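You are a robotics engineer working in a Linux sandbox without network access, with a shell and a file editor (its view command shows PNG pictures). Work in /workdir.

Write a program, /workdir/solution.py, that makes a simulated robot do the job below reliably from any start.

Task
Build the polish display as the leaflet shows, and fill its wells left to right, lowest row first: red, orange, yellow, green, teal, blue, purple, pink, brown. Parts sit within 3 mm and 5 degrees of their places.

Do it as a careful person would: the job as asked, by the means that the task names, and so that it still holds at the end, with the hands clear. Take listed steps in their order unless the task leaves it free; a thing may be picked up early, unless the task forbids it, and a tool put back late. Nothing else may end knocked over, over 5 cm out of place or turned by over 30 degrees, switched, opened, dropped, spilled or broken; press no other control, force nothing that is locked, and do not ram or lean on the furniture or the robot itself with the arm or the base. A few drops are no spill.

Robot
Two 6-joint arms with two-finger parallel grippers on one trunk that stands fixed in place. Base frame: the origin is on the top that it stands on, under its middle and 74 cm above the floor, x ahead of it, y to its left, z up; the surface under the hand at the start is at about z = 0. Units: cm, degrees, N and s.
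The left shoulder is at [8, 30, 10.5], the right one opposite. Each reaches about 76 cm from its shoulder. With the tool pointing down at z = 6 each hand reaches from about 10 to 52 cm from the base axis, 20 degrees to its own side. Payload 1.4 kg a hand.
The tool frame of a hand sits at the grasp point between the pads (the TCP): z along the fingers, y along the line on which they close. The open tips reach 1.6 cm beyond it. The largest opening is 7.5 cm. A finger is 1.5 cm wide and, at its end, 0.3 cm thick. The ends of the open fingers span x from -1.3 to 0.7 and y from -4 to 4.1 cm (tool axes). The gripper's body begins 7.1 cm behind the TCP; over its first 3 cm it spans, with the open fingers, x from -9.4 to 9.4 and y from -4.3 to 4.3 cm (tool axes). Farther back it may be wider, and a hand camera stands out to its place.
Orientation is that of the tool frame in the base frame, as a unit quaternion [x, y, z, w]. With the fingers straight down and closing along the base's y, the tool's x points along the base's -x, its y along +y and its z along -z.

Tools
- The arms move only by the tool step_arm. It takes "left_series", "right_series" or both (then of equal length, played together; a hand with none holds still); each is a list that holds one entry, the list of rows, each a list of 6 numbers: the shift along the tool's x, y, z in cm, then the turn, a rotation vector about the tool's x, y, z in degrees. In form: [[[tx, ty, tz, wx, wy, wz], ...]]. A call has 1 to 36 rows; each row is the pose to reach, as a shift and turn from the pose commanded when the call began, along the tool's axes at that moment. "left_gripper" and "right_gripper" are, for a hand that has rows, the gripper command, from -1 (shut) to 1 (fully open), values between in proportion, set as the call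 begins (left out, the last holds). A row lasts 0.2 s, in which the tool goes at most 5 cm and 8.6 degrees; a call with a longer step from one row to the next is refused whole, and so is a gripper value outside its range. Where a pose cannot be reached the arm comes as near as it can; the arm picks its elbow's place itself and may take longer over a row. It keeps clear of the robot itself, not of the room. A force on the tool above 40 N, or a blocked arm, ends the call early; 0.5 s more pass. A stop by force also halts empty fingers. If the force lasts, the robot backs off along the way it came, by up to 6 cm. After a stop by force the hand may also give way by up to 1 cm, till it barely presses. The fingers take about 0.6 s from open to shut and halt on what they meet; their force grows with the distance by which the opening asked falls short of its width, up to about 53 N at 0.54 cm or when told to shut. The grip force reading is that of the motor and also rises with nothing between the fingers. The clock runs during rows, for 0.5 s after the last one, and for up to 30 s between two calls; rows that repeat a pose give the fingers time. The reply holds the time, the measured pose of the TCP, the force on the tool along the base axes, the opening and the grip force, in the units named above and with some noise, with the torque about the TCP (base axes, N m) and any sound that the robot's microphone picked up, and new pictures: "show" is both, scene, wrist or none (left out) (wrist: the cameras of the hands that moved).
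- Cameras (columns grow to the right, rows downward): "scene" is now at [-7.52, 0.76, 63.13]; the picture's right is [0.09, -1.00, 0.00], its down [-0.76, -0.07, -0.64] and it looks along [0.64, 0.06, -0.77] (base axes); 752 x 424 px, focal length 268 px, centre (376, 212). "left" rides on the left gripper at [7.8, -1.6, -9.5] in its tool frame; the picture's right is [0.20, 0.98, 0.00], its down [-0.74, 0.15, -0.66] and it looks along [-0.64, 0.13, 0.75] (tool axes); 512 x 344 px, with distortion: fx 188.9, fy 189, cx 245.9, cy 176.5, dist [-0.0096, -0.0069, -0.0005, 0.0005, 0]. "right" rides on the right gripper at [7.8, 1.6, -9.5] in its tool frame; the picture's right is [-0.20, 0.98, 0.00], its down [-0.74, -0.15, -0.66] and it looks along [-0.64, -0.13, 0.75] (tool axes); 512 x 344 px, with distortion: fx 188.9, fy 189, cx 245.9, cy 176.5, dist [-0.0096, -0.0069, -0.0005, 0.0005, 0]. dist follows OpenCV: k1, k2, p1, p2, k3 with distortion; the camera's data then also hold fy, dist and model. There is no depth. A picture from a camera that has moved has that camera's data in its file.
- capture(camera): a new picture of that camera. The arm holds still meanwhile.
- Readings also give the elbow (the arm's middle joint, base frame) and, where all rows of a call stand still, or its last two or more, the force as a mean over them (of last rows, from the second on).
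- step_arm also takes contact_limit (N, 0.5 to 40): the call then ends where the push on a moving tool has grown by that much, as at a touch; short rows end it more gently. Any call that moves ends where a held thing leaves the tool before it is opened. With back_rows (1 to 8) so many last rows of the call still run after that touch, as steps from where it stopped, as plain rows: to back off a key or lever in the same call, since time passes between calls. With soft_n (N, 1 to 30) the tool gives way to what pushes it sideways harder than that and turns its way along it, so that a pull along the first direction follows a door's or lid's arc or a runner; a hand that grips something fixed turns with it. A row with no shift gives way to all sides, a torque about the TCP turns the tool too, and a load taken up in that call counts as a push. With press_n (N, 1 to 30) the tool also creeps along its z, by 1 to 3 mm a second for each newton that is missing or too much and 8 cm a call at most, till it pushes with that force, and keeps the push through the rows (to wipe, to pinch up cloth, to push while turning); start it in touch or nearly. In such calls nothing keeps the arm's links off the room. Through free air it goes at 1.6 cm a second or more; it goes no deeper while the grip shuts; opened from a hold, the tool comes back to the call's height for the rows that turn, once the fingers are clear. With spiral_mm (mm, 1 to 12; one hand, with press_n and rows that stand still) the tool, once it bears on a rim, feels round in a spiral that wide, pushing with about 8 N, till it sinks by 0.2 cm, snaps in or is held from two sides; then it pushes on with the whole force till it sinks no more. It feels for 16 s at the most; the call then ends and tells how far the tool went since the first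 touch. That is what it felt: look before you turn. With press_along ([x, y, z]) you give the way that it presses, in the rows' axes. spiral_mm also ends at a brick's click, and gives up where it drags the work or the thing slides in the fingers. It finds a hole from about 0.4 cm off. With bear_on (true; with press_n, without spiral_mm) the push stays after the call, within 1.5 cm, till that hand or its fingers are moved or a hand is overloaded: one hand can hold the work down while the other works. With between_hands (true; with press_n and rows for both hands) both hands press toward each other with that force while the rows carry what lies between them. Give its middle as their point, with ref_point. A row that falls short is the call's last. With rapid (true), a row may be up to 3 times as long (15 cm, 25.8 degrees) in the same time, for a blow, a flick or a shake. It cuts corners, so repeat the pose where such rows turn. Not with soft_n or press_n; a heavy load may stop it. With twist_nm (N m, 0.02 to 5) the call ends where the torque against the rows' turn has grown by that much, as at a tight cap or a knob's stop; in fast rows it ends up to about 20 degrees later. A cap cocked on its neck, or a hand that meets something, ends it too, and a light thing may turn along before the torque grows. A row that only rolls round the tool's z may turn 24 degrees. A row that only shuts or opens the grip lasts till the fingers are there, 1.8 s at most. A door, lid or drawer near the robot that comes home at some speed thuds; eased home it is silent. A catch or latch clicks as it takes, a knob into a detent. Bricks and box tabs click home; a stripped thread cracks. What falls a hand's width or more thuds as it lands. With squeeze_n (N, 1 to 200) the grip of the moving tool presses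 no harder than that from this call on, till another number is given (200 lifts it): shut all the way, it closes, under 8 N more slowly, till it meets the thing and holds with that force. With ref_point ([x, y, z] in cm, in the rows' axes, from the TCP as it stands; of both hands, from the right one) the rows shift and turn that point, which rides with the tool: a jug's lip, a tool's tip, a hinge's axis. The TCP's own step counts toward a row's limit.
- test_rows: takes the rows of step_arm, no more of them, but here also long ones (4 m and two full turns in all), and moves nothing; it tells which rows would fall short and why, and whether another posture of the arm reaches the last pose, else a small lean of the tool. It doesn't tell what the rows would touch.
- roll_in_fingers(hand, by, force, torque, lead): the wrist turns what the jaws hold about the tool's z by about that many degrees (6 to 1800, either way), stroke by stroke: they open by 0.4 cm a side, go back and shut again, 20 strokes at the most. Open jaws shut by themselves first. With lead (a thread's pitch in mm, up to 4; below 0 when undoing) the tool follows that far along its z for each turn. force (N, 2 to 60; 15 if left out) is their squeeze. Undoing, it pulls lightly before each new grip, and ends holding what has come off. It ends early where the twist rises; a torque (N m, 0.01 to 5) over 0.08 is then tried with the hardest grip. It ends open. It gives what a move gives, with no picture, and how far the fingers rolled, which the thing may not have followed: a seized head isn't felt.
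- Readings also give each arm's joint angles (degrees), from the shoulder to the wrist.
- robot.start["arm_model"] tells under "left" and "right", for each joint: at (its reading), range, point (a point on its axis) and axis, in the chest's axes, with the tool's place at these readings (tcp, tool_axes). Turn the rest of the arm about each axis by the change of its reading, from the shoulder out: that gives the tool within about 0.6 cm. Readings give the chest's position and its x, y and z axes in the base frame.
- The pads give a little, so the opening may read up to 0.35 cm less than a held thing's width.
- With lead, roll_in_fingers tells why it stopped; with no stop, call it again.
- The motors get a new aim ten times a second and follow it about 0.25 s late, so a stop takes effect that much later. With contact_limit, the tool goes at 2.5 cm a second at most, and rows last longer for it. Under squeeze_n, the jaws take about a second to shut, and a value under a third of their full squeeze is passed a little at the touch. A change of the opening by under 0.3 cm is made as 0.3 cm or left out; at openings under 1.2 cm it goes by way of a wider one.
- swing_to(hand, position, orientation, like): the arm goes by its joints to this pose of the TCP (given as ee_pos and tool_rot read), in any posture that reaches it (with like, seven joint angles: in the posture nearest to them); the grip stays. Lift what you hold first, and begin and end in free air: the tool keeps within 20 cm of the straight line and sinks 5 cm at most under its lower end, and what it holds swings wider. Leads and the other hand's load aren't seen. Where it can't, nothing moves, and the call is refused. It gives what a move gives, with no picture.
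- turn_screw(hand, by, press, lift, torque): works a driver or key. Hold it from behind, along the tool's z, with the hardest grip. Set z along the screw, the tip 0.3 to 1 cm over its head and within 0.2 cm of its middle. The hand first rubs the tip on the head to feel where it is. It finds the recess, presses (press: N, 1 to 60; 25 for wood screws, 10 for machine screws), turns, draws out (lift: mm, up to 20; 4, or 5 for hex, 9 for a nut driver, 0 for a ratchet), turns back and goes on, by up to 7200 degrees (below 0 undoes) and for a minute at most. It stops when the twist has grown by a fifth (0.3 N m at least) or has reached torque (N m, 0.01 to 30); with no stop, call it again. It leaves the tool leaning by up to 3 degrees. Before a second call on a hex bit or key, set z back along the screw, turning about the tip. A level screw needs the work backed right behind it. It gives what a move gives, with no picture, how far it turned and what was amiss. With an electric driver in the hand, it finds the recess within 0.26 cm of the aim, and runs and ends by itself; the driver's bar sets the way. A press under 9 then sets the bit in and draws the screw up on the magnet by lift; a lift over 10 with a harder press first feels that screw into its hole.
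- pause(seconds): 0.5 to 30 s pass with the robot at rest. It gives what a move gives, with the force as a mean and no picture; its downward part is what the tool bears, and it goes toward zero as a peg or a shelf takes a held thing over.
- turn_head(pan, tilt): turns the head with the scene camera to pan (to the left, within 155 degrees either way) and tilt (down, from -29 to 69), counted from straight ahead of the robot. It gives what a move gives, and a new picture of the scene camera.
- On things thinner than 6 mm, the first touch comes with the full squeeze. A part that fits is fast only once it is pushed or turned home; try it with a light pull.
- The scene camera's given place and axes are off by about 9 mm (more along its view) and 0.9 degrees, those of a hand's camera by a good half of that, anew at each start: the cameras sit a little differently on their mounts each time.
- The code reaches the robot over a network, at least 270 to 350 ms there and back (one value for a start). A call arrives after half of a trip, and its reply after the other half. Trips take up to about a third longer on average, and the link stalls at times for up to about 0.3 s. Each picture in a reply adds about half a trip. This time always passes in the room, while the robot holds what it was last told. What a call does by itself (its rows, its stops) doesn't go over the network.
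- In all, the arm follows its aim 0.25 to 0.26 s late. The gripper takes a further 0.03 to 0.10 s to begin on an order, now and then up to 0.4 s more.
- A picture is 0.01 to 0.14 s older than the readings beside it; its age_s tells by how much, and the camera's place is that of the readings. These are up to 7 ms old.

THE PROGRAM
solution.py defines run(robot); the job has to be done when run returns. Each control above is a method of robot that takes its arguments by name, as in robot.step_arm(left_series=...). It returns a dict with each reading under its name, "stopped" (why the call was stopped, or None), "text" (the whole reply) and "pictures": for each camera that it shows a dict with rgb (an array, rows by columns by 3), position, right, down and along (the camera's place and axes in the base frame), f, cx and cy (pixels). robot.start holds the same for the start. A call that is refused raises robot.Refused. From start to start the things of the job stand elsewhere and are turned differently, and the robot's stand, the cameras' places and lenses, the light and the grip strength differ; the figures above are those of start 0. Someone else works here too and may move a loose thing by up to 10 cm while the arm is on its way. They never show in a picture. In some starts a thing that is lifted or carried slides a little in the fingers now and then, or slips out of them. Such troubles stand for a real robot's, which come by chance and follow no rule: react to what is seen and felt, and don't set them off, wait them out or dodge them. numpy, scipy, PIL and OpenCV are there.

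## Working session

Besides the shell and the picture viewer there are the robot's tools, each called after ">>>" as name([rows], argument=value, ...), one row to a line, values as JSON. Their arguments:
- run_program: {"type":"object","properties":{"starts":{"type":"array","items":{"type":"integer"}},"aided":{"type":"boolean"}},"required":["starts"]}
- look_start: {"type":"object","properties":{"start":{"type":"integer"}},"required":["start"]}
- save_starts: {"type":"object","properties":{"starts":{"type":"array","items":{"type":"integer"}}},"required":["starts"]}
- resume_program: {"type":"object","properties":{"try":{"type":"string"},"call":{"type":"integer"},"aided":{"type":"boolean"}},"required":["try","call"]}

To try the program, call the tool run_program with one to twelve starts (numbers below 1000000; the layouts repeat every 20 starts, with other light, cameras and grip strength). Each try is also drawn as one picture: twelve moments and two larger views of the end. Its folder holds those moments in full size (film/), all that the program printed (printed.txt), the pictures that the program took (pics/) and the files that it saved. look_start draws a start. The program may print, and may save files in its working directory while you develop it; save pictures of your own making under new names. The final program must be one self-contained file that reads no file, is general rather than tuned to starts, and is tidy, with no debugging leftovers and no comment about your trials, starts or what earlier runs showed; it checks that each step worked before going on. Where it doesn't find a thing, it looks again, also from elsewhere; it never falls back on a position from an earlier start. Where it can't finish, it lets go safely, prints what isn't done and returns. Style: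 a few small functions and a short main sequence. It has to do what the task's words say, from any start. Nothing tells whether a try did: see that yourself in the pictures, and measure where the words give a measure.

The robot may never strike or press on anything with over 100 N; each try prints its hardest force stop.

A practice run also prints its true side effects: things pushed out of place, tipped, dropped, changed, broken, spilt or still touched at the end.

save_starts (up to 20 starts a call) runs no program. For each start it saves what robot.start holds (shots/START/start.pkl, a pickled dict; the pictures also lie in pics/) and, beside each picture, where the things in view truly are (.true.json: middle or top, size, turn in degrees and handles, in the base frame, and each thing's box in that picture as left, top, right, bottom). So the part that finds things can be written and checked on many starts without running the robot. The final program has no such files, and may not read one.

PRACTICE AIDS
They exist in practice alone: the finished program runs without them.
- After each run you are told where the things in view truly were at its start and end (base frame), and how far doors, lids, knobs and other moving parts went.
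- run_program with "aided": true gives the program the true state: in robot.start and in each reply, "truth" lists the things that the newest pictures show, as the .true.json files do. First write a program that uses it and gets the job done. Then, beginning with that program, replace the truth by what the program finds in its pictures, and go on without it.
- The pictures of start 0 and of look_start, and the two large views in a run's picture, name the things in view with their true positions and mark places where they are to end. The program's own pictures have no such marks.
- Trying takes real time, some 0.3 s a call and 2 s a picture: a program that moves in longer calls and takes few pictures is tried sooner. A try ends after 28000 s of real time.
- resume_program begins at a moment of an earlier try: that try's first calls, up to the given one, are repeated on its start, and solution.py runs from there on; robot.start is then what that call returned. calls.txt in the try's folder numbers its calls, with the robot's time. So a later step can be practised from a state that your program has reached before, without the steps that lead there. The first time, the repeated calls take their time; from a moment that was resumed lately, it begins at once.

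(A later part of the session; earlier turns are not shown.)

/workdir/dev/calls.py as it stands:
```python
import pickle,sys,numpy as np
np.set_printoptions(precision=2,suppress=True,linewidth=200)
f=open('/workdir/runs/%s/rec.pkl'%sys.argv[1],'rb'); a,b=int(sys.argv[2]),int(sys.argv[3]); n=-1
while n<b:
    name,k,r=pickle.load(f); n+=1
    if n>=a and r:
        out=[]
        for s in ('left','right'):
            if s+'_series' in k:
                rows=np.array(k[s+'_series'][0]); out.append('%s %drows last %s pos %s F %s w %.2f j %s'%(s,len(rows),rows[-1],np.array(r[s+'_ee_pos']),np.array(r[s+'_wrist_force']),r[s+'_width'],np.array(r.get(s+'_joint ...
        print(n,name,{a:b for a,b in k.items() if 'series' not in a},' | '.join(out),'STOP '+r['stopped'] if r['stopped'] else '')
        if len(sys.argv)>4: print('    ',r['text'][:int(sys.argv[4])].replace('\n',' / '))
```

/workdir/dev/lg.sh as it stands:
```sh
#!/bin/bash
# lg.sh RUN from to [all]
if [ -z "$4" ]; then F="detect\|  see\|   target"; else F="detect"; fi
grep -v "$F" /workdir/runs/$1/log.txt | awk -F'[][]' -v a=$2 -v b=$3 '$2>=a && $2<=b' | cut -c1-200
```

>>> run_program(starts=[135,136,137,138], aided=true)

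```text
start 135: the program ran to its end; ended at 1414 s after 481 calls; force stops 0; side effects: none; picture: runs/055_start135/film.png
truly, at the start (base frame, cm): marble display foot middle [34.6, 4.0, 0.9], turned -91.0 degrees; stepped side panel middle [35.2, 43.9, 11.0], turned -98.0 degrees; stepped side panel middle [34.5, 38.6, 11.0], turned -98.0 degrees; white display shelf middle [32.4, 23.5, 1.6], turned -8.0 degrees; square red gel bottle middle [48.0, -33.2, 4.0], turned 128.0 degrees; square orange gel bottle middle [31.4, -33.9, 4.0], turned -90.0 degrees; square yellow gel bottle middle [47.0, -27.6, 4.0], turned -90.0 degrees; white display shelf middle [36.5, -13.5, 1.6], turned 0.0 degrees; square green gel bottle middle [41.8, -33.9, 4.0], turned -90.0 degrees; square teal gel bottle middle [19.2, -17.5, 1.3], turned -30.0 degrees; square blue gel bottle middle [40.3, -27.7, 4.0], turned -61.0 degrees; white display shelf middle [36.6, -20.7, 1.6], turned 0.0 degrees; square purple gel bottle middle [36.6, -33.9, 4.0], turned -90.0 degrees; square pink gel bottle middle [31.4, -27.7, 4.0], turned -90.0 degrees; square brown gel bottle middle [14.5, -25.2, 3.2], turned -50.0 degrees; gold front rail middle [33.2, 29.1, 1.7], turned -8.0 degrees
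truly, at the end (base frame, cm): marble display foot middle [34.6, 4.0, 0.9], turned -91.0 degrees; stepped side panel middle [34.6, -4.8, 10.6], turned -91.0 degrees; stepped side panel middle [34.7, 12.8, 10.6], turned -91.0 degrees; white display shelf middle [39.8, 4.0, 11.8], turned -91.0 degrees; square red gel bottle middle [29.8, 9.3, 7.8], turned -179.0 degrees; square orange gel bottle middle [29.8, 4.1, 7.8], turned 0.0 degrees; square yellow gel bottle middle [29.7, -1.1, 7.8], turned 0.0 degrees; white display shelf middle [34.7, 4.0, 8.3], turned 89.0 degrees; square green gel bottle middle [34.8, 9.2, 11.3], turned -1.0 degrees; square teal gel bottle middle [34.8, 4.0, 11.3], turned 0.0 degrees; square blue gel bottle middle [34.7, -1.2, 11.3], turned -1.0 degrees; white display shelf middle [29.7, 4.1, 4.8], turned 89.0 degrees; square purple gel bottle middle [39.8, 9.2, 14.8], turned 0.0 degrees; square pink gel bottle middle [39.8, 3.9, 14.8], turned 0.0 degrees; square brown gel bottle middle [39.8, -1.3, 14.8], turned -90.0 degrees; gold front rail middle [26.2, 4.1, 3.5], turned -91.0 degrees
[407] Trying again: the brown bottle was not in the fingers as expected.
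[481] The display is built and filled.
[481] seated 16 misses 1 clock 1413.8 real 924 MB 442

start 136: the program ran to its end; ended at 1178 s after 398 calls; force stops 0; side effects: none; picture: runs/055_start136/film.png
truly, at the start (base frame, cm): marble display foot middle [34.9, 8.1, 0.9], turned -89.0 degrees; stepped side panel middle [36.8, 49.5, 11.0], turned -95.0 degrees; stepped side panel middle [36.3, 44.1, 11.0], turned -95.0 degrees; white display shelf middle [35.0, 29.0, 1.6], turned -5.0 degrees; square red gel bottle middle [37.3, -24.2, 4.0], turned -90.0 degrees; square orange gel bottle middle [38.4, -38.6, 1.3], turned 32.0 degrees; square yellow gel bottle middle [43.3, -30.7, 4.0], turned -29.0 degrees; white display shelf middle [29.7, -9.6, 1.6], turned 173.0 degrees; square green gel bottle middle [55.6, -31.5, 1.3], turned -91.0 degrees; square teal gel bottle middle [19.9, -35.4, 3.2], turned 57.0 degrees; square blue gel bottle middle [44.5, -23.5, 4.0], turned -90.0 degrees; white display shelf middle [37.3, -17.2, 1.6], turned 0.0 degrees; square purple gel bottle middle [47.0, -10.0, 4.0], turned 119.0 degrees; square pink gel bottle middle [32.1, -24.2, 4.0], turned -90.0 degrees; square brown gel bottle middle [14.9, -13.4, 3.2], turned 23.0 degrees; gold front rail middle [35.5, 34.6, 1.7], turned -5.0 degrees
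truly, at the end (base frame, cm): marble display foot middle [34.9, 8.1, 0.9], turned -89.0 degrees; stepped side panel middle [35.0, -0.7, 10.6], turned -89.0 degrees; stepped side panel middle [34.7, 16.9, 10.6], turned -89.0 degrees; white display shelf middle [40.0, 8.2, 11.8], turned -89.0 degrees; square red gel bottle middle [29.9, 13.2, 7.8], turned 1.0 degrees; square orange gel bottle middle [30.0, 8.1, 7.8], turned -89.0 degrees; square yellow gel bottle middle [14.6, 7.0, 1.3], turned -61.0 degrees; white display shelf middle [35.0, 8.1, 8.3], turned -89.0 degrees; square green gel bottle middle [55.6, -31.5, 1.3], turned -91.0 degrees; square teal gel bottle middle [19.9, -35.4, 3.2], turned 57.0 degrees; square blue gel bottle middle [44.5, -23.5, 4.0], turned -90.0 degrees; white display shelf middle [30.0, 8.1, 4.8], turned 91.0 degrees; square purple gel bottle middle [47.0, -10.0, 4.0], turned 119.0 degrees; square pink gel bottle middle [32.1, -24.2, 4.0], turned -90.0 degrees; square brown gel bottle middle [14.9, -13.4, 3.2], turned 23.0 degrees; gold front rail middle [26.4, 8.0, 3.5], turned -89.0 degrees
[162] Trying again: the shelf did not go in.
[290] Trying again: the fingers missed the yellow bottle.
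[303] Trying again: the fingers missed the yellow bottle.
[313] Trying again: the fingers missed the yellow bottle.
[324] Trying again: the fingers missed the yellow bottle.
[334] Trying again: the fingers missed the yellow bottle.
[346] Trying again: the fingers missed the yellow bottle.
[356] Trying again: the fingers missed the yellow bottle.
[367] Trying again: the fingers missed the yellow bottle.
[377] Trying again: the fingers missed the yellow bottle.
[387] Giving up: the fingers missed the yellow bottle.
[398] Not in place: yellow bottle, green bottle, teal bottle, blue bottle, purple bottle, pink bottle, brown bottle, header.
[398] seated 8 misses 11 clock 1178.1 real 801 MB 443

start 137: the program ran to its end; ended at 1456 s after 485 calls; force stops 0; side effects: none; picture: runs/055_start137/film.png
truly, at the start (base frame, cm): marble display foot middle [38.2, 16.0, 0.9], turned -87.0 degrees; stepped side panel middle [36.4, 54.5, 11.0], turned -90.0 degrees; stepped side panel middle [36.4, 49.1, 11.0], turned -90.0 degrees; white display shelf middle [36.3, 33.9, 1.6], turned 0.0 degrees; square red gel bottle middle [37.3, -19.2, 4.0], turned -90.0 degrees; square orange gel bottle middle [32.1, -25.4, 4.0], turned -90.0 degrees; square yellow gel bottle middle [43.3, -32.8, 1.3], turned 159.0 degrees; white display shelf middle [37.3, -5.0, 1.6], turned 0.0 degrees; square green gel bottle middle [49.1, -27.0, 4.0], turned 116.0 degrees; square teal gel bottle middle [20.4, -17.5, 3.2], turned -82.0 degrees; square blue gel bottle middle [37.9, -27.3, 4.0], turned -157.0 degrees; white display shelf middle [37.3, -12.2, 1.6], turned 0.0 degrees; square purple gel bottle middle [50.1, -18.2, 4.0], turned 94.0 degrees; square pink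 gel bottle middle [32.1, -19.2, 4.0], turned -90.0 degrees; square brown gel bottle middle [12.5, -12.1, 3.2], turned 167.0 degrees; gold front rail middle [40.6, 39.8, 1.7], turned -8.0 degrees
truly, at the end (base frame, cm): marble display foot middle [38.2, 16.0, 0.9], turned -87.0 degrees; stepped side panel middle [38.8, 7.2, 10.6], turned -87.0 degrees; stepped side panel middle [37.7, 24.8, 10.6], turned -87.0 degrees; white display shelf middle [43.4, 16.3, 11.8], turned -87.0 degrees; square red gel bottle middle [33.1, 20.9, 7.8], turned 3.0 degrees; square orange gel bottle middle [33.4, 15.7, 7.8], turned 4.0 degrees; square yellow gel bottle middle [33.7, 10.6, 7.8], turned -86.0 degrees; white display shelf middle [38.4, 16.0, 8.3], turned -87.0 degrees; square green gel bottle middle [38.1, 21.2, 11.3], turned 92.0 degrees; square teal gel bottle middle [38.4, 16.0, 11.3], turned 4.0 degrees; square blue gel bottle middle [38.7, 10.9, 11.3], turned -177.0 degrees; white display shelf middle [33.4, 15.7, 4.8], turned 93.0 degrees; square purple gel bottle middle [43.1, 21.5, 14.8], turned -176.0 degrees; square pink gel bottle middle [43.4, 16.3, 14.8], turned 4.0 degrees; square brown gel bottle middle [43.7, 11.1, 14.8], turned -86.0 degrees; gold front rail middle [29.8, 15.5, 3.5], turned -87.0 degrees
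[193] Trying again: the red bottle did not go in.
[357] Trying again: the fingers met something at the purple bottle.
[485] The display is built and filled.
[485] seated 16 misses 2 clock 1455.6 real 925 MB 432

start 138: the program ran to its end; ended at 852 s after 278 calls; force stops 0; side effects: none; picture: runs/055_start138/film.png
truly, at the start (base frame, cm): marble display foot middle [36.8, 10.7, 0.9], turned -91.0 degrees; stepped side panel middle [35.1, 47.8, 11.0], turned -88.0 degrees; stepped side panel middle [35.3, 42.4, 11.0], turned -88.0 degrees; white display shelf middle [36.0, 27.2, 1.6], turned 2.0 degrees; square red gel bottle middle [55.9, -14.0, 1.3], turned -168.0 degrees; square orange gel bottle middle [28.2, -37.6, 1.3], turned 170.0 degrees; square yellow gel bottle middle [55.9, -27.6, 1.3], turned 170.0 degrees; white display shelf middle [37.3, -10.0, 1.6], turned 0.0 degrees; square green gel bottle middle [40.5, -38.1, 1.3], turned -17.0 degrees; square teal gel bottle middle [16.3, -13.6, 3.2], turned 157.0 degrees; square blue gel bottle middle [39.3, -27.9, 4.0], turned 93.0 degrees; white display shelf middle [37.3, -17.2, 1.6], turned 0.0 degrees; square purple gel bottle middle [45.8, -37.2, 1.3], turned 2.0 degrees; square pink gel bottle middle [32.1, -24.2, 4.0], turned -90.0 degrees; square brown gel bottle middle [21.4, -35.3, 3.2], turned -6.0 degrees; gold front rail middle [35.7, 32.8, 1.7], turned 2.0 degrees
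truly, at the end (base frame, cm): marble display foot middle [36.8, 10.7, 0.9], turned -91.0 degrees; stepped side panel middle [42.5, 1.8, 11.5], turned -91.0 degrees; stepped side panel middle [36.9, 19.2, 10.6], turned -91.0 degrees; white display shelf middle [36.0, 27.2, 1.6], turned 2.0 degrees; square red gel bottle middle [55.9, -14.0, 1.3], turned -168.0 degrees; square orange gel bottle middle [28.2, -37.6, 1.3], turned 170.0 degrees; square yellow gel bottle middle [55.9, -27.6, 1.3], turned 170.0 degrees; white display shelf middle [19.0, 10.5, 0.8], turned -77.0 degrees; square green gel bottle middle [40.5, -38.1, 1.3], turned -17.0 degrees; square teal gel bottle middle [16.3, -13.6, 3.2], turned 157.0 degrees; square blue gel bottle middle [39.3, -27.9, 4.0], turned 93.0 degrees; white display shelf middle [32.0, 10.7, 3.8], turned 89.0 degrees; square purple gel bottle middle [45.8, -37.2, 1.3], turned 2.0 degrees; square pink gel bottle middle [32.1, -24.2, 4.0], turned -90.0 degrees; square brown gel bottle middle [21.4, -35.3, 3.2], turned -6.0 degrees; gold front rail middle [35.7, 32.8, 1.7], turned 2.0 degrees
[69] Trying again: no free way for the left arm.
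[72] Trying again: no free way for the left arm.
[75] Trying again: no free way for the left arm.
[78] Trying again: the side panel slipped out of the fingers.
[121] Trying again: the shelf does not sit right.
[141] Trying again: the shelf did not go in.
[152] Trying again: the shelf did not go in.
[204] Trying again: the shelf did not go in.
[214] Trying again: the shelf did not go in.
[227] Trying again: the shelf did not go in.
[236] Trying again: the shelf did not go in.
[249] Trying again: the shelf did not go in.
[258] Trying again: the shelf did not go in.
[269] Giving up: the shelf did not go in.
[278] Not in place: shelf, shelf, shelf, rail, red bottle, orange bottle, yellow bottle, green bottle, teal bottle, blue bottle, purple bottle, pink bottle, brown bottle, header.
[278] seated 2 misses 14 clock 851.7 real 602 MB 518
```

```bash
cd /workdir; dev/lg.sh 055_start136 225 325 | cut -c1-220 | head -50
```

```text
[225]   -> misfit [0.07 0.14 0.27] [ 0.05  0.05  0.14  0.15 -0.22 -0.06] T[29.9, 13.5, 7.9] y2 t3 d[-0.3  -0.67  0.03] t0 0s
[228]   -> misfit [ 0.02 -0.03  0.09] [ 0.02  0.01 -0.03 -0.02  0.09  0.02] T[29.9, 13.2, 7.8] y1 t0 d[-0.31 -0.4  -0.03] t0 0s
[228]   -> confirm OK 1s
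[228]   -> plan_pick right 2.6/90@(-1.6,0.0,1.5) 2s
[228] close_in right orange bottle 2.6/90@(-1.6,0.0,1.5)
[236]   -> close_in w 2.50 err [ 0.03 -0.04 -0.11  0.05  0.1  -0.22] T[38.3, -38.6, 1.3] y32 t91 d[-0.8  -0.48  0.01] t91 8s
[237] hand_over right [ 43. -15.  25. -50.  41.  48.]
[240] close_in left orange bottle c1.4/15@(0.2,-0.0,5.6)
[248]   -> close_in w 1.38 err [ 0.02  0.05  0.04 -0.34  0.29 -0.13] T[24.0, 0.4, 13.0] y-168 t38 d[-0.35 -0.33  0.1 ] t37 15s
[250] insert left orange bottle
[262]   -> misfit [0.17 0.05 1.33] [  0.15   0.02   0.02  -1.51   0.28 179.1 ] T[30.0, 8.1, 7.8] y-89 t0 d[-0.3  -0.47  0.03] t0 0s
[265]   -> misfit [ 0.06 -0.01  0.13] [ 0.05  0.02 -0.01 -0.1   0.08  0.02] T[30.0, 8.1, 7.8] y-89 t0 d[-0.35 -0.48 -0.01] t0 0s
[265]   -> confirm OK 1s
[265]   -> plan_pick right 2.6/165@(-0.4,0.0,0.0) 2s
[265] close_in right yellow bottle 2.6/165@(-0.4,0.0,0.0)
[277]   -> close_in w 2.50 err [ 0.04 -0.02 -0.06  0.1   0.49 -0.17] T[43.2, -30.9, 4.2] y-26 t11 d[ 0.2  -0.18 -3.54] t144 11s
[278] hand_over right [  35.  -19.   47. -116.   48.   57.]
[281] close_in left yellow bottle 2.6/15@(-0.0,0.3,3.5)
[290]   !! close_in the fingers missed the yellow bottle
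[290]   !! hand_over the fingers missed the yellow bottle
[290] Trying again: the fingers missed the yellow bottle.
[290] hand_over right [ 39. -12.  20. -75.  57.  10.]
[292] close_in left yellow bottle 2.6/15@(-0.0,0.3,3.5)
[303]   !! close_in the fingers missed the yellow bottle
[303]   !! hand_over the fingers missed the yellow bottle
[303] Trying again: the fingers missed the yellow bottle.
[303] hand_over right [ 33.  -2.   8. -59.  62.  19.]
[304] close_in left yellow bottle 2.6/15@(-0.0,0.3,3.5)
[313]   !! close_in the fingers missed the yellow bottle
[313]   !! hand_over the fingers missed the yellow bottle
[313] Trying again: the fingers missed the yellow bottle.
[313] hand_over right [  45.  -18.   48. -130.   42.   10.]
[315] close_in left yellow bottle 2.6/15@(-0.0,0.3,3.5)
[324]   !! close_in the fingers missed the yellow bottle
[324]   !! hand_over the fingers missed the yellow bottle
[324] Trying again: the fingers missed the yellow bottle.
[324] hand_over right [ 27. -32.  40. -72.  53.  18.]
[325] close_in left yellow bottle 2.6/15@(-0.0,0.3,3.5)
```

```bash
cd /workdir; dev/lg.sh 055_start138 10 125 | cut -c1-220 | head -60
```

```text
[20]   -> plan_pick left 0.8/45@(3.6,0.0,6.3) 0s
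[20] close_in left side panel 0.8/45@(3.6,0.0,6.3)
[31]   -> close_in w 0.74 err [-0.04  0.06  0.11 -0.16  0.08  0.04] T[35.3, 42.4, 11.0] y-88 t0 d[-0.87  0.49  0.04] t0 9s
[32] insert left side panel
[47]   -> misfit [ 0.17 -0.03  0.23] [ 0.05  0.13 -0.05  0.1  -0.11  0.17] T[37.0, 19.5, 10.5] y-91 t0 d[-0.59  0.74  0.  ] t0 0s
[50]   -> misfit [ 0.02 -0.01  0.02] [ 0.01 -0.   -0.01  0.   -0.   -0.02] T[36.9, 19.5, 10.6] y-91 t0 d[-0.52  0.64 -0.05] t0 0s
[50]   -> confirm OK 2s
[50]   -> plan_pick left 0.8/45@(3.6,0.0,6.3) 0s
[50] close_in left side panel 0.8/45@(3.6,0.0,6.3)
[62]   -> close_in w 0.74 err [-0.1   0.01  0.04  0.07 -0.17 -0.05] T[35.1, 47.7, 11.0] y-88 t0 d[-0.95  0.68  0.17] t0 10s
[63] insert left side panel
[67] STOP stopped in row 16 (left hand): the arm was blocked; the commanded pose is now the measured
[69] STOP stopped in row 10 (left hand): the arm was blocked; the commanded pose is now the measured
[69]   !! insert no free way for the left arm
[69] Trying again: no free way for the left arm.
[69] insert left side panel
[70] STOP stopped in row 10 (left hand): the arm was blocked; the commanded pose is now the measured
[72] STOP stopped in row 11 (left hand): the arm was blocked; the commanded pose is now the measured
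[72]   !! insert no free way for the left arm
[72] Trying again: no free way for the left arm.
[72] insert left side panel
[73] STOP stopped in row 12 (left hand): the arm was blocked; the commanded pose is now the measured
[75] STOP stopped in row 11 (left hand): the arm was blocked; the commanded pose is now the measured
[75]   !! insert no free way for the left arm
[75] Trying again: no free way for the left arm.
[75] insert left side panel
[76] STOP stopped in row 11 (left hand): the arm was blocked; the commanded pose is now the measured
[78] STOP stopped in row 10 (left hand): the arm was blocked; the commanded pose is now the measured
[78]   !! insert the side panel slipped out of the fingers
[78] Trying again: the side panel slipped out of the fingers.
[78] search
[87]   -> misfit [0.03 0.01 0.28] [ 0.    0.02 -0.   -0.27  0.07  0.02] T[42.6, 1.8, 11.5] y-91 t7 d[-6.05  0.87 -0.98] t0 0s
[87]   -> confirm OK 3s
[87]   -> plan_pick right 4.2/15@(-0.0,0.3,2.1) 0s
[87] close_in right shelf 4.2/15@(-0.0,0.3,2.1)
[94]   -> close_in w 4.13 err [ 0.02  0.04 -0.04 -0.07 -0.13 -0.04] T[37.4, -17.2, 1.6] y0 t0 d[ 0.06  0.65 -0.11] t0 7s
[95] insert right shelf
[113]   -> misfit [0.22 0.27 2.01] [   0.12    0.18    0.05    2.78    1.43 -179.73] T[31.9, 10.9, 4.8] y90 t2 d[-0.26  0.59  0.07] t1 0s
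[116]   -> misfit [0.09 0.4  6.8 ] [-0.02  0.   -0.85  6.38  2.34  0.1 ] T[31.9, 10.7, 3.8] y89 t7 d[-0.35  0.56  0.17] t7 0s
[119]   -> misfit [0.16 0.3  6.47] [ 0.04  0.05 -0.94  6.46  0.38  0.1 ] T[31.9, 10.7, 3.8] y89 t7 d[-0.32  0.59  0.08] t6 0s
[121]   -> misfit [0.17 0.29 6.53] [ 0.04  0.06 -0.98  6.52  0.28  0.05] T[31.9, 10.7, 3.8] y89 t7 d[-0.31  0.61  0.04] t6 0s
[121]   !! confirm the shelf does not sit right
[121]   !! insert the shelf does not sit right
[121] Trying again: the shelf does not sit right.
[121]   -> plan_pick right 4.2/15@(-0.0,0.3,2.1) 0s
[121] close_in right shelf 4.2/15@(-0.0,0.3,2.1)
```

```bash
cd /workdir; grep -n -i "yellow\|yell " runs/055_start136/log.txt | cut -c1-200 | awk 'NR<=60' | grep -v "see " | head -30; echo; grep -n "yell" runs/055_start136/log.txt | grep "see " | cut -c1-160 | head -40
```

```text
12:[5]   detect yellow bottle hint [ 43.77 -30.25   3.42]  1.1s
25:[6]   detect yellow bottle hint [ 43.53 -30.45   3.57]  1.5s
39:[8]   detect yellow bottle FOUND T[43.3, -30.7, 4.0] y-29 t0 d[-0.19  0.27 -0.13] t0  2.0s
61:[15]   detect yellow bottle hint [ 36.74 -27.83   8.48]  15.7s
66:[17]   detect yellow bottle hint [ 36.84 -27.65   9.41]  12.1s
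70:[19]   detect yellow bottle hint [ 36.16 -27.1   10.78]  8.5s
74:[21]   detect yellow bottle FOUND T[43.3, -30.7, 4.0] y-29 t0 d[ 0.98 -0.62 -3.53] t146  4.4s
359:[265] close_in right yellow bottle 2.6/165@(-0.4,0.0,0.0)
361:[268]    target yellow bottle [ 0.39 40.  ] T[43.3, -30.7, 4.0] y-29 t0 d[ 0.92 -0.56 -3.6 ] t146
363:[270]    target yellow bottle [ 0.67 62.  ] T[43.3, -30.7, 4.0] y-29 t0 d[-0.12 -0.07 -3.61] t147
365:[272]    target yellow bottle [ 0.73 70.  ] T[43.3, -30.7, 4.0] y-29 t0 d[ 0.01 -0.32 -3.33] t144
367:[274]    target yellow bottle [ 0.65 71.  ] T[43.3, -30.7, 4.0] y-29 t0 d[ 0.08 -0.36 -3.33] t144
369:[276]    target yellow bottle [ 0.57 71.  ] T[43.3, -30.7, 4.0] y-29 t0 d[ 0.1  -0.38 -3.34] t144
372:[281] close_in left yellow bottle 2.6/15@(-0.0,0.3,3.5)
375:[283]    target yellow bottle [  0.3 126. ] T[30.6, -0.6, 21.0] y150 t79 d[ 0.58  3.23 -0.35] t82
378:[285]    target yellow bottle [  0.24 125.  ] T[30.6, -0.6, 21.0] y150 t79 d[ 0.57  3.24 -0.35] t82
381:[287]    target yellow bottle [  0.22 118.  ] T[30.6, -0.6, 21.0] y150 t79 d[ 0.56  3.25 -0.36] t82
382:[290]   !! close_in the fingers missed the yellow bottle
383:[290]   !! hand_over the fingers missed the yellow bottle
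384:[290] Trying again: the fingers missed the yellow bottle.
386:[292] close_in left yellow bottle 2.6/15@(-0.0,0.3,3.5)
389:[294]    target yellow bottle [  0.27 126.  ] T[26.1, 3.3, 22.6] y84 t59 d[-0.84  3.13 -1.21] t87
392:[296]    target yellow bottle [  0.26 125.  ] T[26.1, 3.3, 22.6] y84 t59 d[-0.84  3.14 -1.19] t87
395:[298]    target yellow bottle [  0.24 122.  ] T[26.1, 3.3, 22.6] y84 t59 d[-0.85  3.15 -1.18] t87
398:[300]    target yellow bottle [  0.28 108.  ] T[26.1, 3.3, 22.6] y84 t59 d[-0.85  3.16 -1.17] t87
399:[303]   !! close_in the fingers missed the yellow bottle
400:[303]   !! hand_over the fingers missed the yellow bottle
401:[303] Trying again: the fingers missed the yellow bottle.
403:[304] close_in left yellow bottle 2.6/15@(-0.0,0.3,3.5)
406:[306]    target yellow bottle [  0.26 126.  ] T[30.4, 2.4, 22.0] y80 t56 d[-1.01  2.98 -1.42] t91

58:[15]   see right red 0.00 oran 0.72 yell 0.22 yell 0.44 yell 0.43 yell 0.48 yell 0.51 blue 0.55
284:[202]   see right side 0.93 foot 0.82 oran 0.86 yell 0.46 yell 0.56 yell 0.56 yell 0.53 yell 0.50 blue 0.84 pink 0.63 red 0.70 red 0.79 red 0.71 red 0.80 re
286:[204]   see right side 1.00 foot 0.82 oran 0.80 yell 0.41 yell 0.51 yell 0.55 yell 0.46 yell 0.51 blue 0.85 pink 0.58 red 0.52 red 0.65 red 0.62 red 0.67 re
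288:[206]   see right oran 0.67 yell 0.33 blue 0.83 pink 0.52 pink 0.58 pink 0.65 pink 0.48 pink 0.49 red 0.48
290:[208]   see right oran 0.69 yell 0.41 blue 0.86 pink 0.52 pink 0.64 pink 0.65 pink 0.50 pink 0.49 red 0.49
317:[231]   see right yell 0.80 oran 0.86
319:[233]   see right yell 0.55 yell 0.61 yell 0.52 yell 0.55 yell 0.55 oran 0.73 oran 0.78 oran 0.79 oran 0.79 oran 0.77
321:[235]   see right yell 0.28 yell 0.42 yell 0.32 yell 0.38 yell 0.43 oran 0.80
360:[268]   see right gree 0.96 blue 0.60 yell 0.46 yell 0.72 yell 0.72 yell 0.75 yell 0.65
362:[270]   see right gree 0.67 blue 0.56 yell 0.34 yell 0.62 yell 0.60 yell 0.76 yell 0.76
364:[272]   see right blue 0.63 yell 0.54 yell 0.77 yell 0.81
366:[274]   see right blue 0.50 blue 0.47 blue 0.43 blue 0.47 blue 0.48 yell 0.72 yell 0.74 yell 0.77 yell 0.68 yell 0.67
368:[276]   see right blue 0.52 blue 0.51 blue 0.50 blue 0.52 blue 0.50 yell 0.64 yell 0.70 yell 0.76 yell 0.68 yell 0.71
373:[283]   see left shel 0.70 side 0.95 side 0.88 yell 0.12 yell 0.16 yell 0.16 yell 0.14 yell 0.12 yell 0.19 yell 0.16 yell 0.21 yell 0.17
374:[283]   see right side 0.68 rail 1.00 shel 0.99 shel 0.94 yell 0.59 yell 0.61 yell 0.65 yell 0.66 yell 0.67 yell 0.41 yell 0.20 yell 0.71 yell 0.63
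376:[285]   see left shel 0.63 side 0.96 side 0.99 yell 0.09 yell 0.08 yell 0.13 yell 0.12 yell 0.12 yell 0.18 yell 0.17 yell 0.35 yell 0.37
377:[285]   see right side 0.66 rail 1.00 shel 0.74 shel 0.95 yell 0.48 yell 0.45 yell 0.54 yell 0.62 yell 0.62 yell 0.33 yell 0.26 yell 0.75 yell 0.57
379:[287]   see left side 0.92 shel 0.56 yell 0.05 yell 0.10 yell 0.10 yell 0.16 yell 0.14 yell 0.17 yell 0.12 yell 0.34 yell 0.18
380:[287]   see right side 0.71 rail 1.00 shel 0.77 shel 0.94 yell 0.51 yell 0.62 yell 0.59 yell 0.54 yell 0.54 yell 0.45 yell 0.48 yell 0.52 yell 0.52
387:[294]   see left shel 0.96 rail 0.90 shel 0.88 shel 0.95 side 0.93 side 0.87 foot 0.78 yell 0.12 yell 0.11 yell 0.19 yell 0.15 yell 0.17 yell 0.12 yell 0.32
388:[294]   see right shel 0.89 side 0.94 shel 0.96 yell 0.50 yell 0.66 yell 0.58 yell 0.60 yell 0.68 yell 0.35 yell 0.36 yell 0.68 yell 0.70
390:[296]   see left shel 0.90 rail 0.95 shel 0.98 side 0.92 shel 0.81 foot 0.82 yell 0.12 yell 0.09 yell 0.09 yell 0.14 yell 0.13 yell 0.25 yell 0.18 yell 0.30
391:[296]   see right shel 0.90 shel 0.97 side 0.94 yell 0.49 yell 0.69 yell 0.60 yell 0.77 yell 0.77 yell 0.36 yell 0.33 yell 0.72 yell 0.74
393:[298]   see left shel 0.87 rail 0.98 shel 0.94 side 0.89 shel 0.89 foot 0.68 yell 0.07 yell 0.14 yell 0.07 yell 0.13 yell 0.14 yell 0.21 yell 0.21 yell 0.20
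394:[298]   see right shel 0.77 shel 0.94 side 0.96 yell 0.51 yell 0.69 yell 0.71 yell 0.57 yell 0.61 yell 0.26 yell 0.26 yell 0.49 yell 0.56
396:[300]   see left shel 0.86 rail 0.98 shel 0.96 side 0.87 foot 0.69 yell 0.13 yell 0.07 yell 0.08 yell 0.17 yell 0.15 yell 0.17 yell 0.05 yell 0.24 yell 0.26
397:[300]   see right shel 0.77 shel 0.96 side 0.94 yell 0.61 yell 0.50 yell 0.49 yell 0.79 yell 0.66 yell 0.48 yell 0.47 yell 0.57 yell 0.65
404:[306]   see left rail 0.85 shel 0.92 shel 0.85 shel 0.86 side 0.87 side 0.88 foot 0.86 yell 0.10 yell 0.26 yell 0.28 yell 0.22 yell 0.17 yell 0.27 yell 0.14
405:[306]   see right shel 0.91 shel 0.95 side 0.90 side 0.63 yell 0.52 yell 0.59 yell 0.55 yell 0.57 yell 0.68 yell 0.34 yell 0.38 yell 0.66 yell 0.63
407:[308]   see left rail 0.86 shel 0.89 shel 0.80 side 0.86 shel 0.71 foot 0.78 yell 0.07 yell 0.10 yell 0.20 yell 0.11 yell 0.11 yell 0.17 yell 0.14 yell 0.33
408:[308]   see right shel 0.91 shel 0.93 side 0.92 side 0.57 yell 0.50 yell 0.54 yell 0.65 yell 0.52 yell 0.52 yell 0.35 yell 0.38 yell 0.76 yell 0.71
410:[310]   see left rail 0.90 shel 0.87 shel 0.79 side 0.87 foot 0.81 yell 0.17 yell 0.30 yell 0.29 yell 0.27 yell 0.19 yell 0.18 yell 0.23 yell 0.34 yell 0.40
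411:[310]   see right shel 0.82 shel 0.91 side 0.93 side 0.55 yell 0.60 yell 0.64 yell 0.71 yell 0.59 yell 0.61 yell 0.31 yell 0.25 yell 0.62 yell 0.61
418:[317]   see left shel 1.00 shel 0.92 shel 0.95 rail 0.85 side 0.94 side 0.84 foot 0.71 yell 0.10 yell 0.23 yell 0.12 yell 0.24 yell 0.09 yell 0.23 yell 0.25
419:[317]   see right side 0.87 yell 0.45 yell 0.60 yell 0.61 yell 0.65 yell 0.71 yell 0.21 yell 0.26 yell 0.47 yell 0.44
421:[319]   see left shel 0.95 shel 0.93 shel 0.90 rail 0.94 side 0.90 side 0.95 foot 0.72 yell 0.07 yell 0.18 yell 0.08 yell 0.20 yell 0.16 yell 0.16 yell 0.16
422:[319]   see right side 0.87 yell 0.48 yell 0.56 yell 0.56 yell 0.56 yell 0.66 yell 0.38 yell 0.20 yell 0.65 yell 0.64
424:[321]   see left shel 0.94 shel 0.90 shel 0.86 rail 0.93 side 0.91 side 1.00 foot 0.53 yell 0.16 yell 0.19 yell 0.17 yell 0.17 yell 0.19 yell 0.13 yell 0.13
425:[321]   see right side 0.87 yell 0.68 yell 0.57 yell 0.62 yell 0.58 yell 0.57 yell 0.36 yell 0.35 yell 0.62 yell 0.63
432:[327]   see left shel 0.86 rail 0.92 shel 0.87 side 0.93 foot 0.79 yell 0.09 yell 0.28 yell 0.27 yell 0.24 yell 0.22 yell 0.44 yell 0.31 yell 0.23 yell 0.20
```

```bash
cd /workdir; python3 dev/calls.py 055_start138 62 80 | cut -c1-330; cat dev/src/60_plan.py
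```

```text
62 step_arm {'left_gripper': -1.0} left 2rows last [ 0.  0.  0.  0. -0.  0.] pos [38.7  48.67  8.41] F [-0.1  0.6 -0.2] w 0.74 j [-38.  -3.   0. 128.  12.  66. -27.] 
63 step_arm {} left 5rows last [-3.07  0.19 -2.62  0.07 -0.18 -0.01] pos [38.53 48.57 12.02] F [-1.2 -0.7 -4.4] w 0.74 j [-37.  -6.   0. 120.  22.  66. -27.] 
64 step_arm {} right 32rows last [  2.42  19.51 -43.07 129.43  -4.59  75.05] pos [ 36.1  -41.33  40.31] F [ 0.2 -1.9  5.1] w 7.49 j [-21. -25.   0.  89.  41.  90.   1.] 
65 step_arm {} left 6rows last [ -9.04   2.14  -6.21  -7.66 -14.07   0.08] pos [39.86 50.12 22.88] F [3.3 2.5 1.3] w 0.74 j [-39. -13.   0. 112.  21.  66. -21.] 
66 step_arm {} left 27rows last [-20.25 -39.66 -11.12  16.52 -19.1  -14.03] pos [45.01  8.55 41.02] F [0.2 0.2 0.7] w 0.74 j [ 40.  -3.   0.  78.  24. 124.  16.] 
67 step_arm {} left 16rows last [30.14 -1.93 -0.51 -2.41 37.98 -0.69] pos [48.59  1.32 24.62] F [0.2 3.9 2.5] w 0.96 j [ 43.   8.   0.  99.   1. 128.  34.] STOP stopped in row 16 (left hand): the arm was blocked; the commanded pose is now the measured one
68 step_arm {} right 2rows last [ 0.   -0.07  0.01  0.2   0.   -0.03] pos [ 36.11 -41.36  40.1 ] F [ 0.4  0.1 -0.9] w 7.49 j [-21. -25.   0.  89.  41.  90.   1.] 
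69 step_arm {} left 10rows last [13.15  4.87 -5.29 -3.04 31.88 11.6 ] pos [48.32  0.65 24.87] F [-0.1  4.3  1.9] w 0.99 j [ 44.   8.   0. 100.  -2. 128.  34.] STOP stopped in row 10 (left hand): the arm was blocked; the commanded pose is now the measured one
70 step_arm {} left 10rows last [12.9   5.66 -5.3  -4.53 32.73 12.15] pos [48.47  0.19 24.86] F [0.7 2.6 1.3] w 0.96 j [ 44.   8.   0. 100.  -2. 127.  34.] STOP stopped in row 10 (left hand): the arm was blocked; the commanded pose is now the measured one
71 step_arm {} right 2rows last [-0.04 -0.01 -0.01  0.04 -0.06  0.03] pos [ 36.05 -41.42  40.17] F [-1.1  1.2 -5.4] w 7.49 j [-21. -25.   0.  89.  41.  90.   1.] 
72 step_arm {} left 11rows last [12.76  6.01 -5.53 -5.6  32.54 11.96] pos [48.6   0.09 24.86] F [1.  4.3 2.5] w 0.90 j [ 44.   9.   0. 100.  -3. 127.  34.] STOP stopped in row 11 (left hand): the arm was blocked; the commanded pose is now the measured one
73 step_arm {} left 13rows last [ 13.44   5.25  -5.62 -13.73  32.36  23.64] pos [48.64 -1.35 24.63] F [1.3 5.1 3.5] w 0.77 j [ 48.  15.   0.  90.   7. 136.  33.] STOP stopped in row 12 (left hand): the arm was blocked; the commanded pose is now the measured one
74 step_arm {} right 2rows last [-0.03  0.    0.    0.03 -0.04  0.01] pos [ 36.06 -41.44  40.24] F [ 0.5 -0.7 -0.4] w 7.49 j [-21. -25.   0.  89.  41.  90.   1.] 
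75 step_arm {} left 11rows last [13.26  5.83 -5.22 -5.22 31.84 19.94] pos [48.68 -1.42 24.53] F [0.3 7.  2.3] w 0.77 j [ 48.  17.   0.  87.   9. 139.  33.] STOP stopped in row 11 (left hand): the arm was blocked; the commanded pose is now the measured one
76 step_arm {} left 11rows last [12.66  6.68 -5.12  4.89 32.83  7.58] pos [48.61 -0.74 25.03] F [1.2 3.6 1.5] w 0.77 j [ 44.   9.   0.  99.  -2. 126.  36.] STOP stopped in row 11 (left hand): the arm was blocked; the commanded pose is now the measured one
77 step_arm {} right 2rows last [-0.02  0.01  0.01  0.01 -0.04  0.02] pos [ 36.06 -41.44  40.24] F [ 0.5 -0.3  0. ] w 7.49 j [-21. -25.   0.  89.  41.  90.   1.] 
78 step_arm {} left 10rows last [12.43  7.23 -5.69 -7.61 31.72 13.47] pos [48.14 -1.65 25.24] F [-0.8 -0.2  0.3] w 0.00 j [ 44.   9.   0. 100.  -4. 123.  38.] STOP stopped in row 10 (left hand): the arm was blocked; the commanded pose is now the measured one
79 step_arm {'left_gripper': -0.7333333333333334} left 28rows last [-30.4   27.95 -21.84 -27.19  -9.38  23.47] pos [39.04 40.11 42.8 ] F [ 0.9  0.2 -1. ] w 0.99 j [-16. -19.   0.  80.  42.  90.  -3.] 
80 step_arm {} right 2rows last [-0.02  0.01  0.01  0.01 -0.04  0.02] pos [ 36.09 -41.36  40.22] F [ 0.1 -1.6 -0.1] w 7.49 j [-21. -25.   0.  89.  41.  90.   1.] 
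# ---------------------------------------------------------------- planning

REST = {side: np.array([20. * side, -25, -15, -35, 0, 0]) for side in (1, -1)}


def distances(points, solids):
    """How far points lie outside solids, at least; solids are (..., 6, 4) and points (..., n, 3)."""
    return (points @ np.swapaxes(solids[..., :3], -1, -2) + solids[..., None, :, 3]).max(-1)


def clearance(bodies, solids, enough=3.):
    """For bodies, each with an array of poses, the room left to the solids at each pose."""
    room = np.full(len(bodies[0][1]), float(enough))
    for body, poses in bodies:
        points, radii = body.balls[:, :3], body.balls[:, 3]
        middle = points.mean(0)
        rough = distances(poses[:, :3] @ np.r_[middle, 1], solids) - (norm(points - middle, axis=1) + radii).max()
        solid, at = np.nonzero(rough < np.minimum(room, enough))
        for i in range(0, len(at), 500):
            near = (solids[solid[i:i + 500]] @ poses[at[i:i + 500]]).astype(np.float32)
            fine = (near @ np.c_[points, np.ones(len(points))].T.astype(np.float32)).max(1) - radii
            np.minimum.at(room, at[i:i + 500], fine.min(1))
    return room


def room_at(arm, joints, solids, opening, load=None, enough=3.):
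    """The room that an arm has at a series of joint angles, to solids and to itself; load is a shape and its pose in the hand."""
    frames = arm.frames(joints)
    bodies = arm.bodies(frames, opening) + ([(load[0], frames[6] @ load[1])] if load else [])
    # The upper arm's place is surer and its shape is generous, so it needs less room.
    room = np.minimum(clearance(bodies[:4] + bodies[6:], solids, enough), 3 * clearance(bodies[5:6], solids, enough / 3))
    for k, link in OWN_LINKS.items():
        ends = [(body, inv(frames[k]) @ T) for body, T in bodies[:4] + bodies[7:]]
        room = np.min([room, clearance(ends[:2], link, enough), clearance(ends[2:], link, enough) + .9], axis=0)
    return room


def surroundings(arm, floor=TRAY_TOP):
    """All that an arm must keep clear of as things stand."""
    other = arm.world.other(arm)
    return np.vstack([arm.world.solids(floor=floor), other.solids()] + ([other.held.solids()] if other.held else []))


def obstacles(arm, without=(), floor=TRAY_TOP):
    """All that an arm must keep clear of once the other has made way."""
    return np.vstack([arm.world.solids(without, floor), arm.world.other(arm).solids(REST[-arm.side], FULL_OPENING)])


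def load_of(arm):
    return arm.held and (arm.held.shape, arm.held.local)


def sweep(arm, start, goal, cm):
    """Joint angles from start to goal, in steps in which no part of the hand goes much farther than cm."""
    tools = arm.frames(np.linspace(start, goal, 7))[6]
    tips = apply(tools, [(0, 0, 8), (9, 0, -10), (-9, 0, -10), (0, 10, 0)])
    return np.linspace(start, goal, int(6 * norm(np.diff(tips, axis=0), axis=-1).max() / cm) + 2)


def find_route(arm, goal, opening, margin):
    """Joint angles between which the arm can go straight, from where it is to the goal; None if none are found."""
    start, solids, load = arm.true_joints(), surroundings(arm), load_of(arm)
    ends = np.array([start, goal])
    end_room, end_places = room_at(arm, ends, solids, opening, load), arm.frames(ends)[6][:, :3, 3]

    def is_free(a, b):
        joints = sweep(arm, a, b, 1.6)
        away = norm(arm.frames(joints)[6][:, None, :3, 3] - end_places, axis=-1)
        need = np.minimum(margin, (end_room - .25 + .12 * away).min(1))
        return arm.joint_room(joints).min() >= min(0, arm.joint_room(start)) and all(
            (room_at(arm, joints[k::3], solids, opening, load, margin + .1) >= need[k::3]).all() for k in range(min(3, len(joints))))

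    def shorten(route):
        last = next(k for k in range(len(route) - 1, 0, -1) if k == 1 or is_free(route[0], route[k]))
        return [route[0]] + (shorten(route[last:]) if last < len(route) - 1 else [route[-1]])

    if end_room[1] < -.2:
        return None
    if is_free(start, goal):
        return [start, goal]
    trees = [[start]], [[goal]]
    for attempt in range(600):
        own, other = trees[attempt % 2], trees[1 - attempt % 2]
        branch = own[RANDOM.integers(len(own))]
        tool = arm.frames(branch[-1])[6]
        if attempt % 6 < 4:
            stride = RANDOM.choice((.2, .5, 1))
            step = RANDOM.normal(size=6) * spread(0, 12) - (0, 0, 2, 0, 0, 0)
            via = arm.solve(shift(*RANDOM.normal((-2, 0, 6), 4) * stride) @ tool @ to_pose(step * stride))
        else:
            via = branch[-1] + RANDOM.uniform(0, .6) * (other[0][0] - branch[-1]) + RANDOM.normal((0, -8, -12, 0, 0, 0), 12)
        if arm.joint_room(via) > 2 and is_free(branch[-1], via):
            own.append(branch + [via])
            for partner in sorted(other, key=lambda b: norm(b[-1] - via))[:2]:
                if is_free(via, partner[-1]):
                    return shorten((own[-1] + partner[::-1])[::-1 if attempt % 2 else 1])
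    return None


def make_way(arm, solids):
    """Sends an idle arm to its rest if it is near solids."""
    if not arm.held and room_at(arm, arm.true_joints()[None], solids, arm.opening, enough=4)[0] < 3.9:
        travel(arm, REST[arm.side])


def try_route(arm, goal, opening=None):
    """Takes the arm through free air to true joint angles; tells whether it got there."""
    widest = max(arm.opening, opening or 0)
    route = next(filter(None, (find_route(arm, goal, widest, margin) for margin in (2.5, 1.2, .6))), [])
    for a, b in zip(route, route[1:]):
        share = np.linspace(0, 1, len(sweep(arm, a, b, 3.)) + int(np.abs(b - a).max() / 10) + 1)[1:, None]
        if not arm.play(a + (b - a) * (share + share * share * (3 - 2 * share)) / 2, **arm.gripper(opening) if opening else {}):
            return False
    return bool(route)


def travel(arm, goal, opening=None):
    """Takes the arm to true joint angles, if need be after sending the other arm to its rest."""
    other = arm.world.other(arm)
    if arm.joint_room(goal) < 0:
        raise Trouble(f'out of reach for the {arm.name} arm')
    if not (try_route(arm, goal, opening) or (other.held or try_route(other, REST[other.side])) and try_route(arm, goal, opening)):
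        raise Trouble(f'no free way for the {arm.name} arm')


def view_doubt(arm, joints, targets, solids, point):
    """How unsure one picture from these joint angles would leave things near a point; targets are shapes with their poses."""
    camera, lens = arm.frames(joints)[6] @ CAMERA_MOUNT[arm.side], arm.lens
    solids = np.vstack([solids, arm.blinds(joints, .6)])
    doubt = 0
    for shape, T in targets:
        edges = seen_edges(shape, apply(inv(T), camera[:3, 3]))[::2]
        edges = edges[lens.contains(apply(inv(camera) @ T, edges[:, :3]), 20)]
        others = [other.planes @ inv(U) for other, U in targets if U is not T]
        edges = edges[~hidden(camera[:3, 3], apply(T, edges[:, :3]), np.vstack([solids] + [grown(o, -.05) for o in others]))]
        _, normals, derivative = EdgeFit(lens, edges, (), inv(camera) @ T, None).lay(np.zeros(6))
        rows = np.einsum('ni,nij->nj', normals, derivative) @ adjoint(shift(*apply(inv(T), point)))
        doubt += np.diag(inv(rows.T @ rows + np.diag(spread(.5, 3) ** -2.))) @ (1, 1, 1, 20, 20, 20)
    return doubt


def viewpoints(arm, point, near, far, n=4000):
    """Random joint angles at which the hand's camera has a point in the part of its picture that the hand leaves free."""
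    way = unit(RANDOM.normal(size=(n, 3)))
    way[:, 2] = -np.abs(way[:, 2])
    right = unit(np.cross(Z, way) + RANDOM.normal(size=(n, 3)) * .4)
    down = unit(np.cross(way, right))
    cameras = shift(*(point - way * RANDOM.uniform(near, far, (n, 1))).T)
    cameras[:, :3, :3] = np.stack([np.cross(down, way), down, way], -1)
    cameras = cameras @ turn(Y, RANDOM.uniform(-25, 25, n)) @ turn(X, RANDOM.uniform(-32, -15, n))
    joints = arm.solve(cameras @ inv(CAMERA_MOUNT[arm.side]))
    return joints[arm.joint_room(joints) > 4]


def find_view(arm, targets, point, solids):
    """The joint angles from which the hand's camera best sees shapes at their poses, near a point; None if there are none."""
    joints = np.vstack([arm.true_joints(), viewpoints(arm, point, 15, 45)])
    blocking = np.vstack([solids] + [shape.planes @ inv(T) for shape, T in targets])
    joints = joints[room_at(arm, joints, blocking, arm.opening, enough=3.) > 2.9][:60]
    return min(joints, default=None, key=lambda q: view_doubt(arm, q, targets, solids, point) * (1 + norm(q - arm.true_joints()) / 300))
```

```bash
cd /workdir; sed -n 1,75p runs/055_start138/log.txt | grep -v "  see " | cut -c1-170 | head -70; ls runs/055_start138/pics | head -60 | tr '\n' ' '
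```

```text
[2] search
[5]   detect leaflet FOUND -  1.0s
[5]   detect foot FOUND T[36.8, 10.7, 0.9] y-91 t0 d[-0.96  0.45  0.01] t0  0.7s
[5]   detect side panel hint [57.92 55.26 10.49]  1.1s
[5]   detect side panel hint [58.05 55.4  10.54]  1.1s
[5]   detect shelf FOUND T[37.3, -17.2, 1.6] y0 t0 d[-0.8   0.38 -0.34] t0  0.9s
[5]   detect shelf FOUND T[37.3, -10.0, 1.6] y0 t0 d[-0.82  0.42 -0.32] t0  0.9s
[5]   detect shelf FOUND T[36.0, 27.2, 1.6] y2 t0 d[-0.88  0.63 -0.31] t1  0.8s
[5]   detect rail hint [35.27 33.85  1.22]  0.8s
[5]   detect red bottle hint [ 54.86 -13.31   1.33]  1.4s
[5]   detect orange bottle hint [ 27.41 -36.92   1.26]  1.1s
[5]   detect yellow bottle hint [ 54.65 -26.74   1.61]  1.1s
[5]   detect green bottle hint [ 39.26 -37.05   1.7 ]  1.1s
[5]   detect teal bottle hint [ 15.4  -13.36   3.58]  1.1s
[5]   detect blue bottle hint [ 38.96 -27.64   3.69]  1.2s
[5]   detect purple bottle hint [ 44.42 -36.39   1.55]  1.2s
[5]   detect pink bottle hint [ 31.64 -23.97   3.58]  1.0s
[5]   detect brown bottle hint [ 20.52 -34.86   3.4 ]  0.7s
[5]   detect header hint [41.41 38.29  2.24]  0.4s
[6]   detect side panel hint [36.55 43.94 10.09]  1.2s
[6]   detect side panel hint [36.84 44.23  9.75]  2.3s
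[6]   detect rail hint [36.03 33.49  1.36]  0.6s
[6]   detect red bottle hint [ 55.6  -13.43   1.78]  1.8s
[6]   detect orange bottle hint [ 28.13 -36.91   1.94]  1.6s
[6]   detect yellow bottle hint [ 56.25 -27.23   1.35]  1.6s
[6]   detect green bottle hint [ 40.47 -37.47   1.63]  1.6s
[6]   detect teal bottle hint [ 16.44 -13.55   3.52]  1.4s
[6]   detect blue bottle hint [ 40.36 -27.97   3.49]  1.5s
[6]   detect purple bottle hint [ 45.9  -36.92   1.46]  1.6s
[6]   detect pink bottle hint [ 32.94 -24.24   3.56]  1.7s
[6]   detect brown bottle hint [ 21.12 -34.64   3.63]  1.7s
[6]   detect header hint [42.29 38.    2.17]  1.3s
[8]   detect side panel hint [36.77 44.01  9.96]  1.0s
[8]   detect side panel hint [36.83 44.08  9.89]  1.1s
[8]   detect rail hint [35.96 33.45  1.26]  1.2s
[8]   detect red bottle hint [ 56.18 -13.68   1.39]  0.9s
[8]   detect orange bottle hint [ 28.19 -37.05   1.74]  1.5s
[8]   detect yellow bottle hint [ 56.21 -27.33   1.42]  2.0s
[8]   detect green bottle hint [ 40.4  -37.57   1.68]  2.0s
[8]   detect teal bottle hint [ 16.52 -13.71   3.26]  1.9s
[8]   detect blue bottle FOUND T[39.3, -27.9, 4.0] y93 t0 d[ 0.19  0.1  -0.28] t0  1.9s
[8]   detect purple bottle FOUND T[45.8, -37.2, 1.3] y2 t91 d[0.13 0.29 0.07] t90  1.8s
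[8]   detect pink bottle hint [ 32.51 -24.13   4.09]  2.0s
[8]   detect brown bottle hint [ 21.58 -35.46   3.16]  1.9s
[8]   detect header hint [42.32 37.92  2.1 ]  1.4s
[11]   detect side panel FOUND T[35.1, 47.8, 11.0] y-88 t0 d[ 0.14  0.29 -0.48] t0  1.6s
[11]   detect side panel hint [35.57 43.28 10.99]  1.2s
[11]   detect rail FOUND T[35.7, 32.8, 1.7] y2 t0 d[ 0.14  0.14 -0.25] t0  1.7s
[11]   detect red bottle hint [ 55.92 -13.8    1.49]  2.4s
[11]   detect orange bottle hint [ 28.35 -37.51   1.35]  2.4s
[11]   detect yellow bottle hint [ 56.2  -27.59   1.37]  2.4s
[11]   detect green bottle hint [ 40.52 -37.82   1.45]  2.2s
[11]   detect teal bottle FOUND T[16.3, -13.6, 3.2] y157 t0 d[-0.03 -0.13 -0.17] t0  2.6s
[11]   detect pink bottle hint [ 32.33 -24.25   4.15]  2.7s
[11]   detect brown bottle hint [ 21.05 -34.99   3.27]  3.1s
[11]   detect header FOUND -  1.4s
[13]   detect side panel FOUND T[35.3, 42.4, 11.0] y-88 t0 d[-0.44  0.67 -0.42] t0  3.5s
[13]   detect red bottle hint [ 55.97 -12.86   1.43]  3.0s
[13]   detect orange bottle hint [ 28.66 -36.74   1.49]  3.1s
[13]   detect yellow bottle hint [ 56.37 -26.56   1.5 ]  2.0s
[13]   detect green bottle hint [ 41.18 -37.18   1.09]  1.7s
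[13]   detect pink bottle hint [ 32.63 -23.6    3.98]  1.5s
[13]   detect brown bottle hint [ 21.26 -34.22   3.55]  3.3s
[16]   detect red bottle hint [ 55.96 -13.05   1.44]  1.8s
[16]   detect orange bottle FOUND T[28.2, -37.6, 1.3] y170 t91 d[ 0.35  0.44 -0.14] t90  2.4s
[16]   detect yellow bottle FOUND T[55.9, -27.6, 1.3] y170 t90 d[0.11 0.91 0.05] t90  2.3s
[16]   detect green bottle FOUND T[40.5, -38.1, 1.3] y-17 t91 d[ 0.4   0.65 -0.07] t89  2.4s
[16]   detect pink bottle FOUND T[32.1, -24.2, 4.0] y-90 t0 d[ 0.43  0.33 -0.57] t0  1.8s
[16]   detect brown bottle FOUND T[21.4, -35.3, 3.2] y-6 t0 d[0.07 0.48 0.18] t0  2.1s
[18]   detect red bottle hint [ 55.86 -13.17   1.38]  1.7s
000_left.json 000_left.png 000_right.json 000_right.png 000_scene.json 000_scene.png 006_scene.json 006_scene.png 007_scene.json 007_scene.png 010_left.json 010_left.png 015_right.json 015_right.png 018_left.json 018_left.png 022_right.json 022_right.png 025_right.json 025_right.png 028_right.json 028_right.png 031_left.json 031_left.png 033_left.json 033_left.png 036_left.json 036_left.png 038_left.json 038_left.png 040_left.json 040_left.png 049_left.json 049_left.png 049_right.json 049_right.png 051_left.json 051_left.png 051_right.json 051_right.png 053_left.json 053_left.png 053_right.json 053_right.png 055_left.json 055_left.png 055_right.json 055_right.png 058_left.json 058_left.png 058_right.json 058_right.png 061_left.json 061_left.png 061_right.json 061_right.png 064_left.json 064_left.png 064_right.json 064_right.png 
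```

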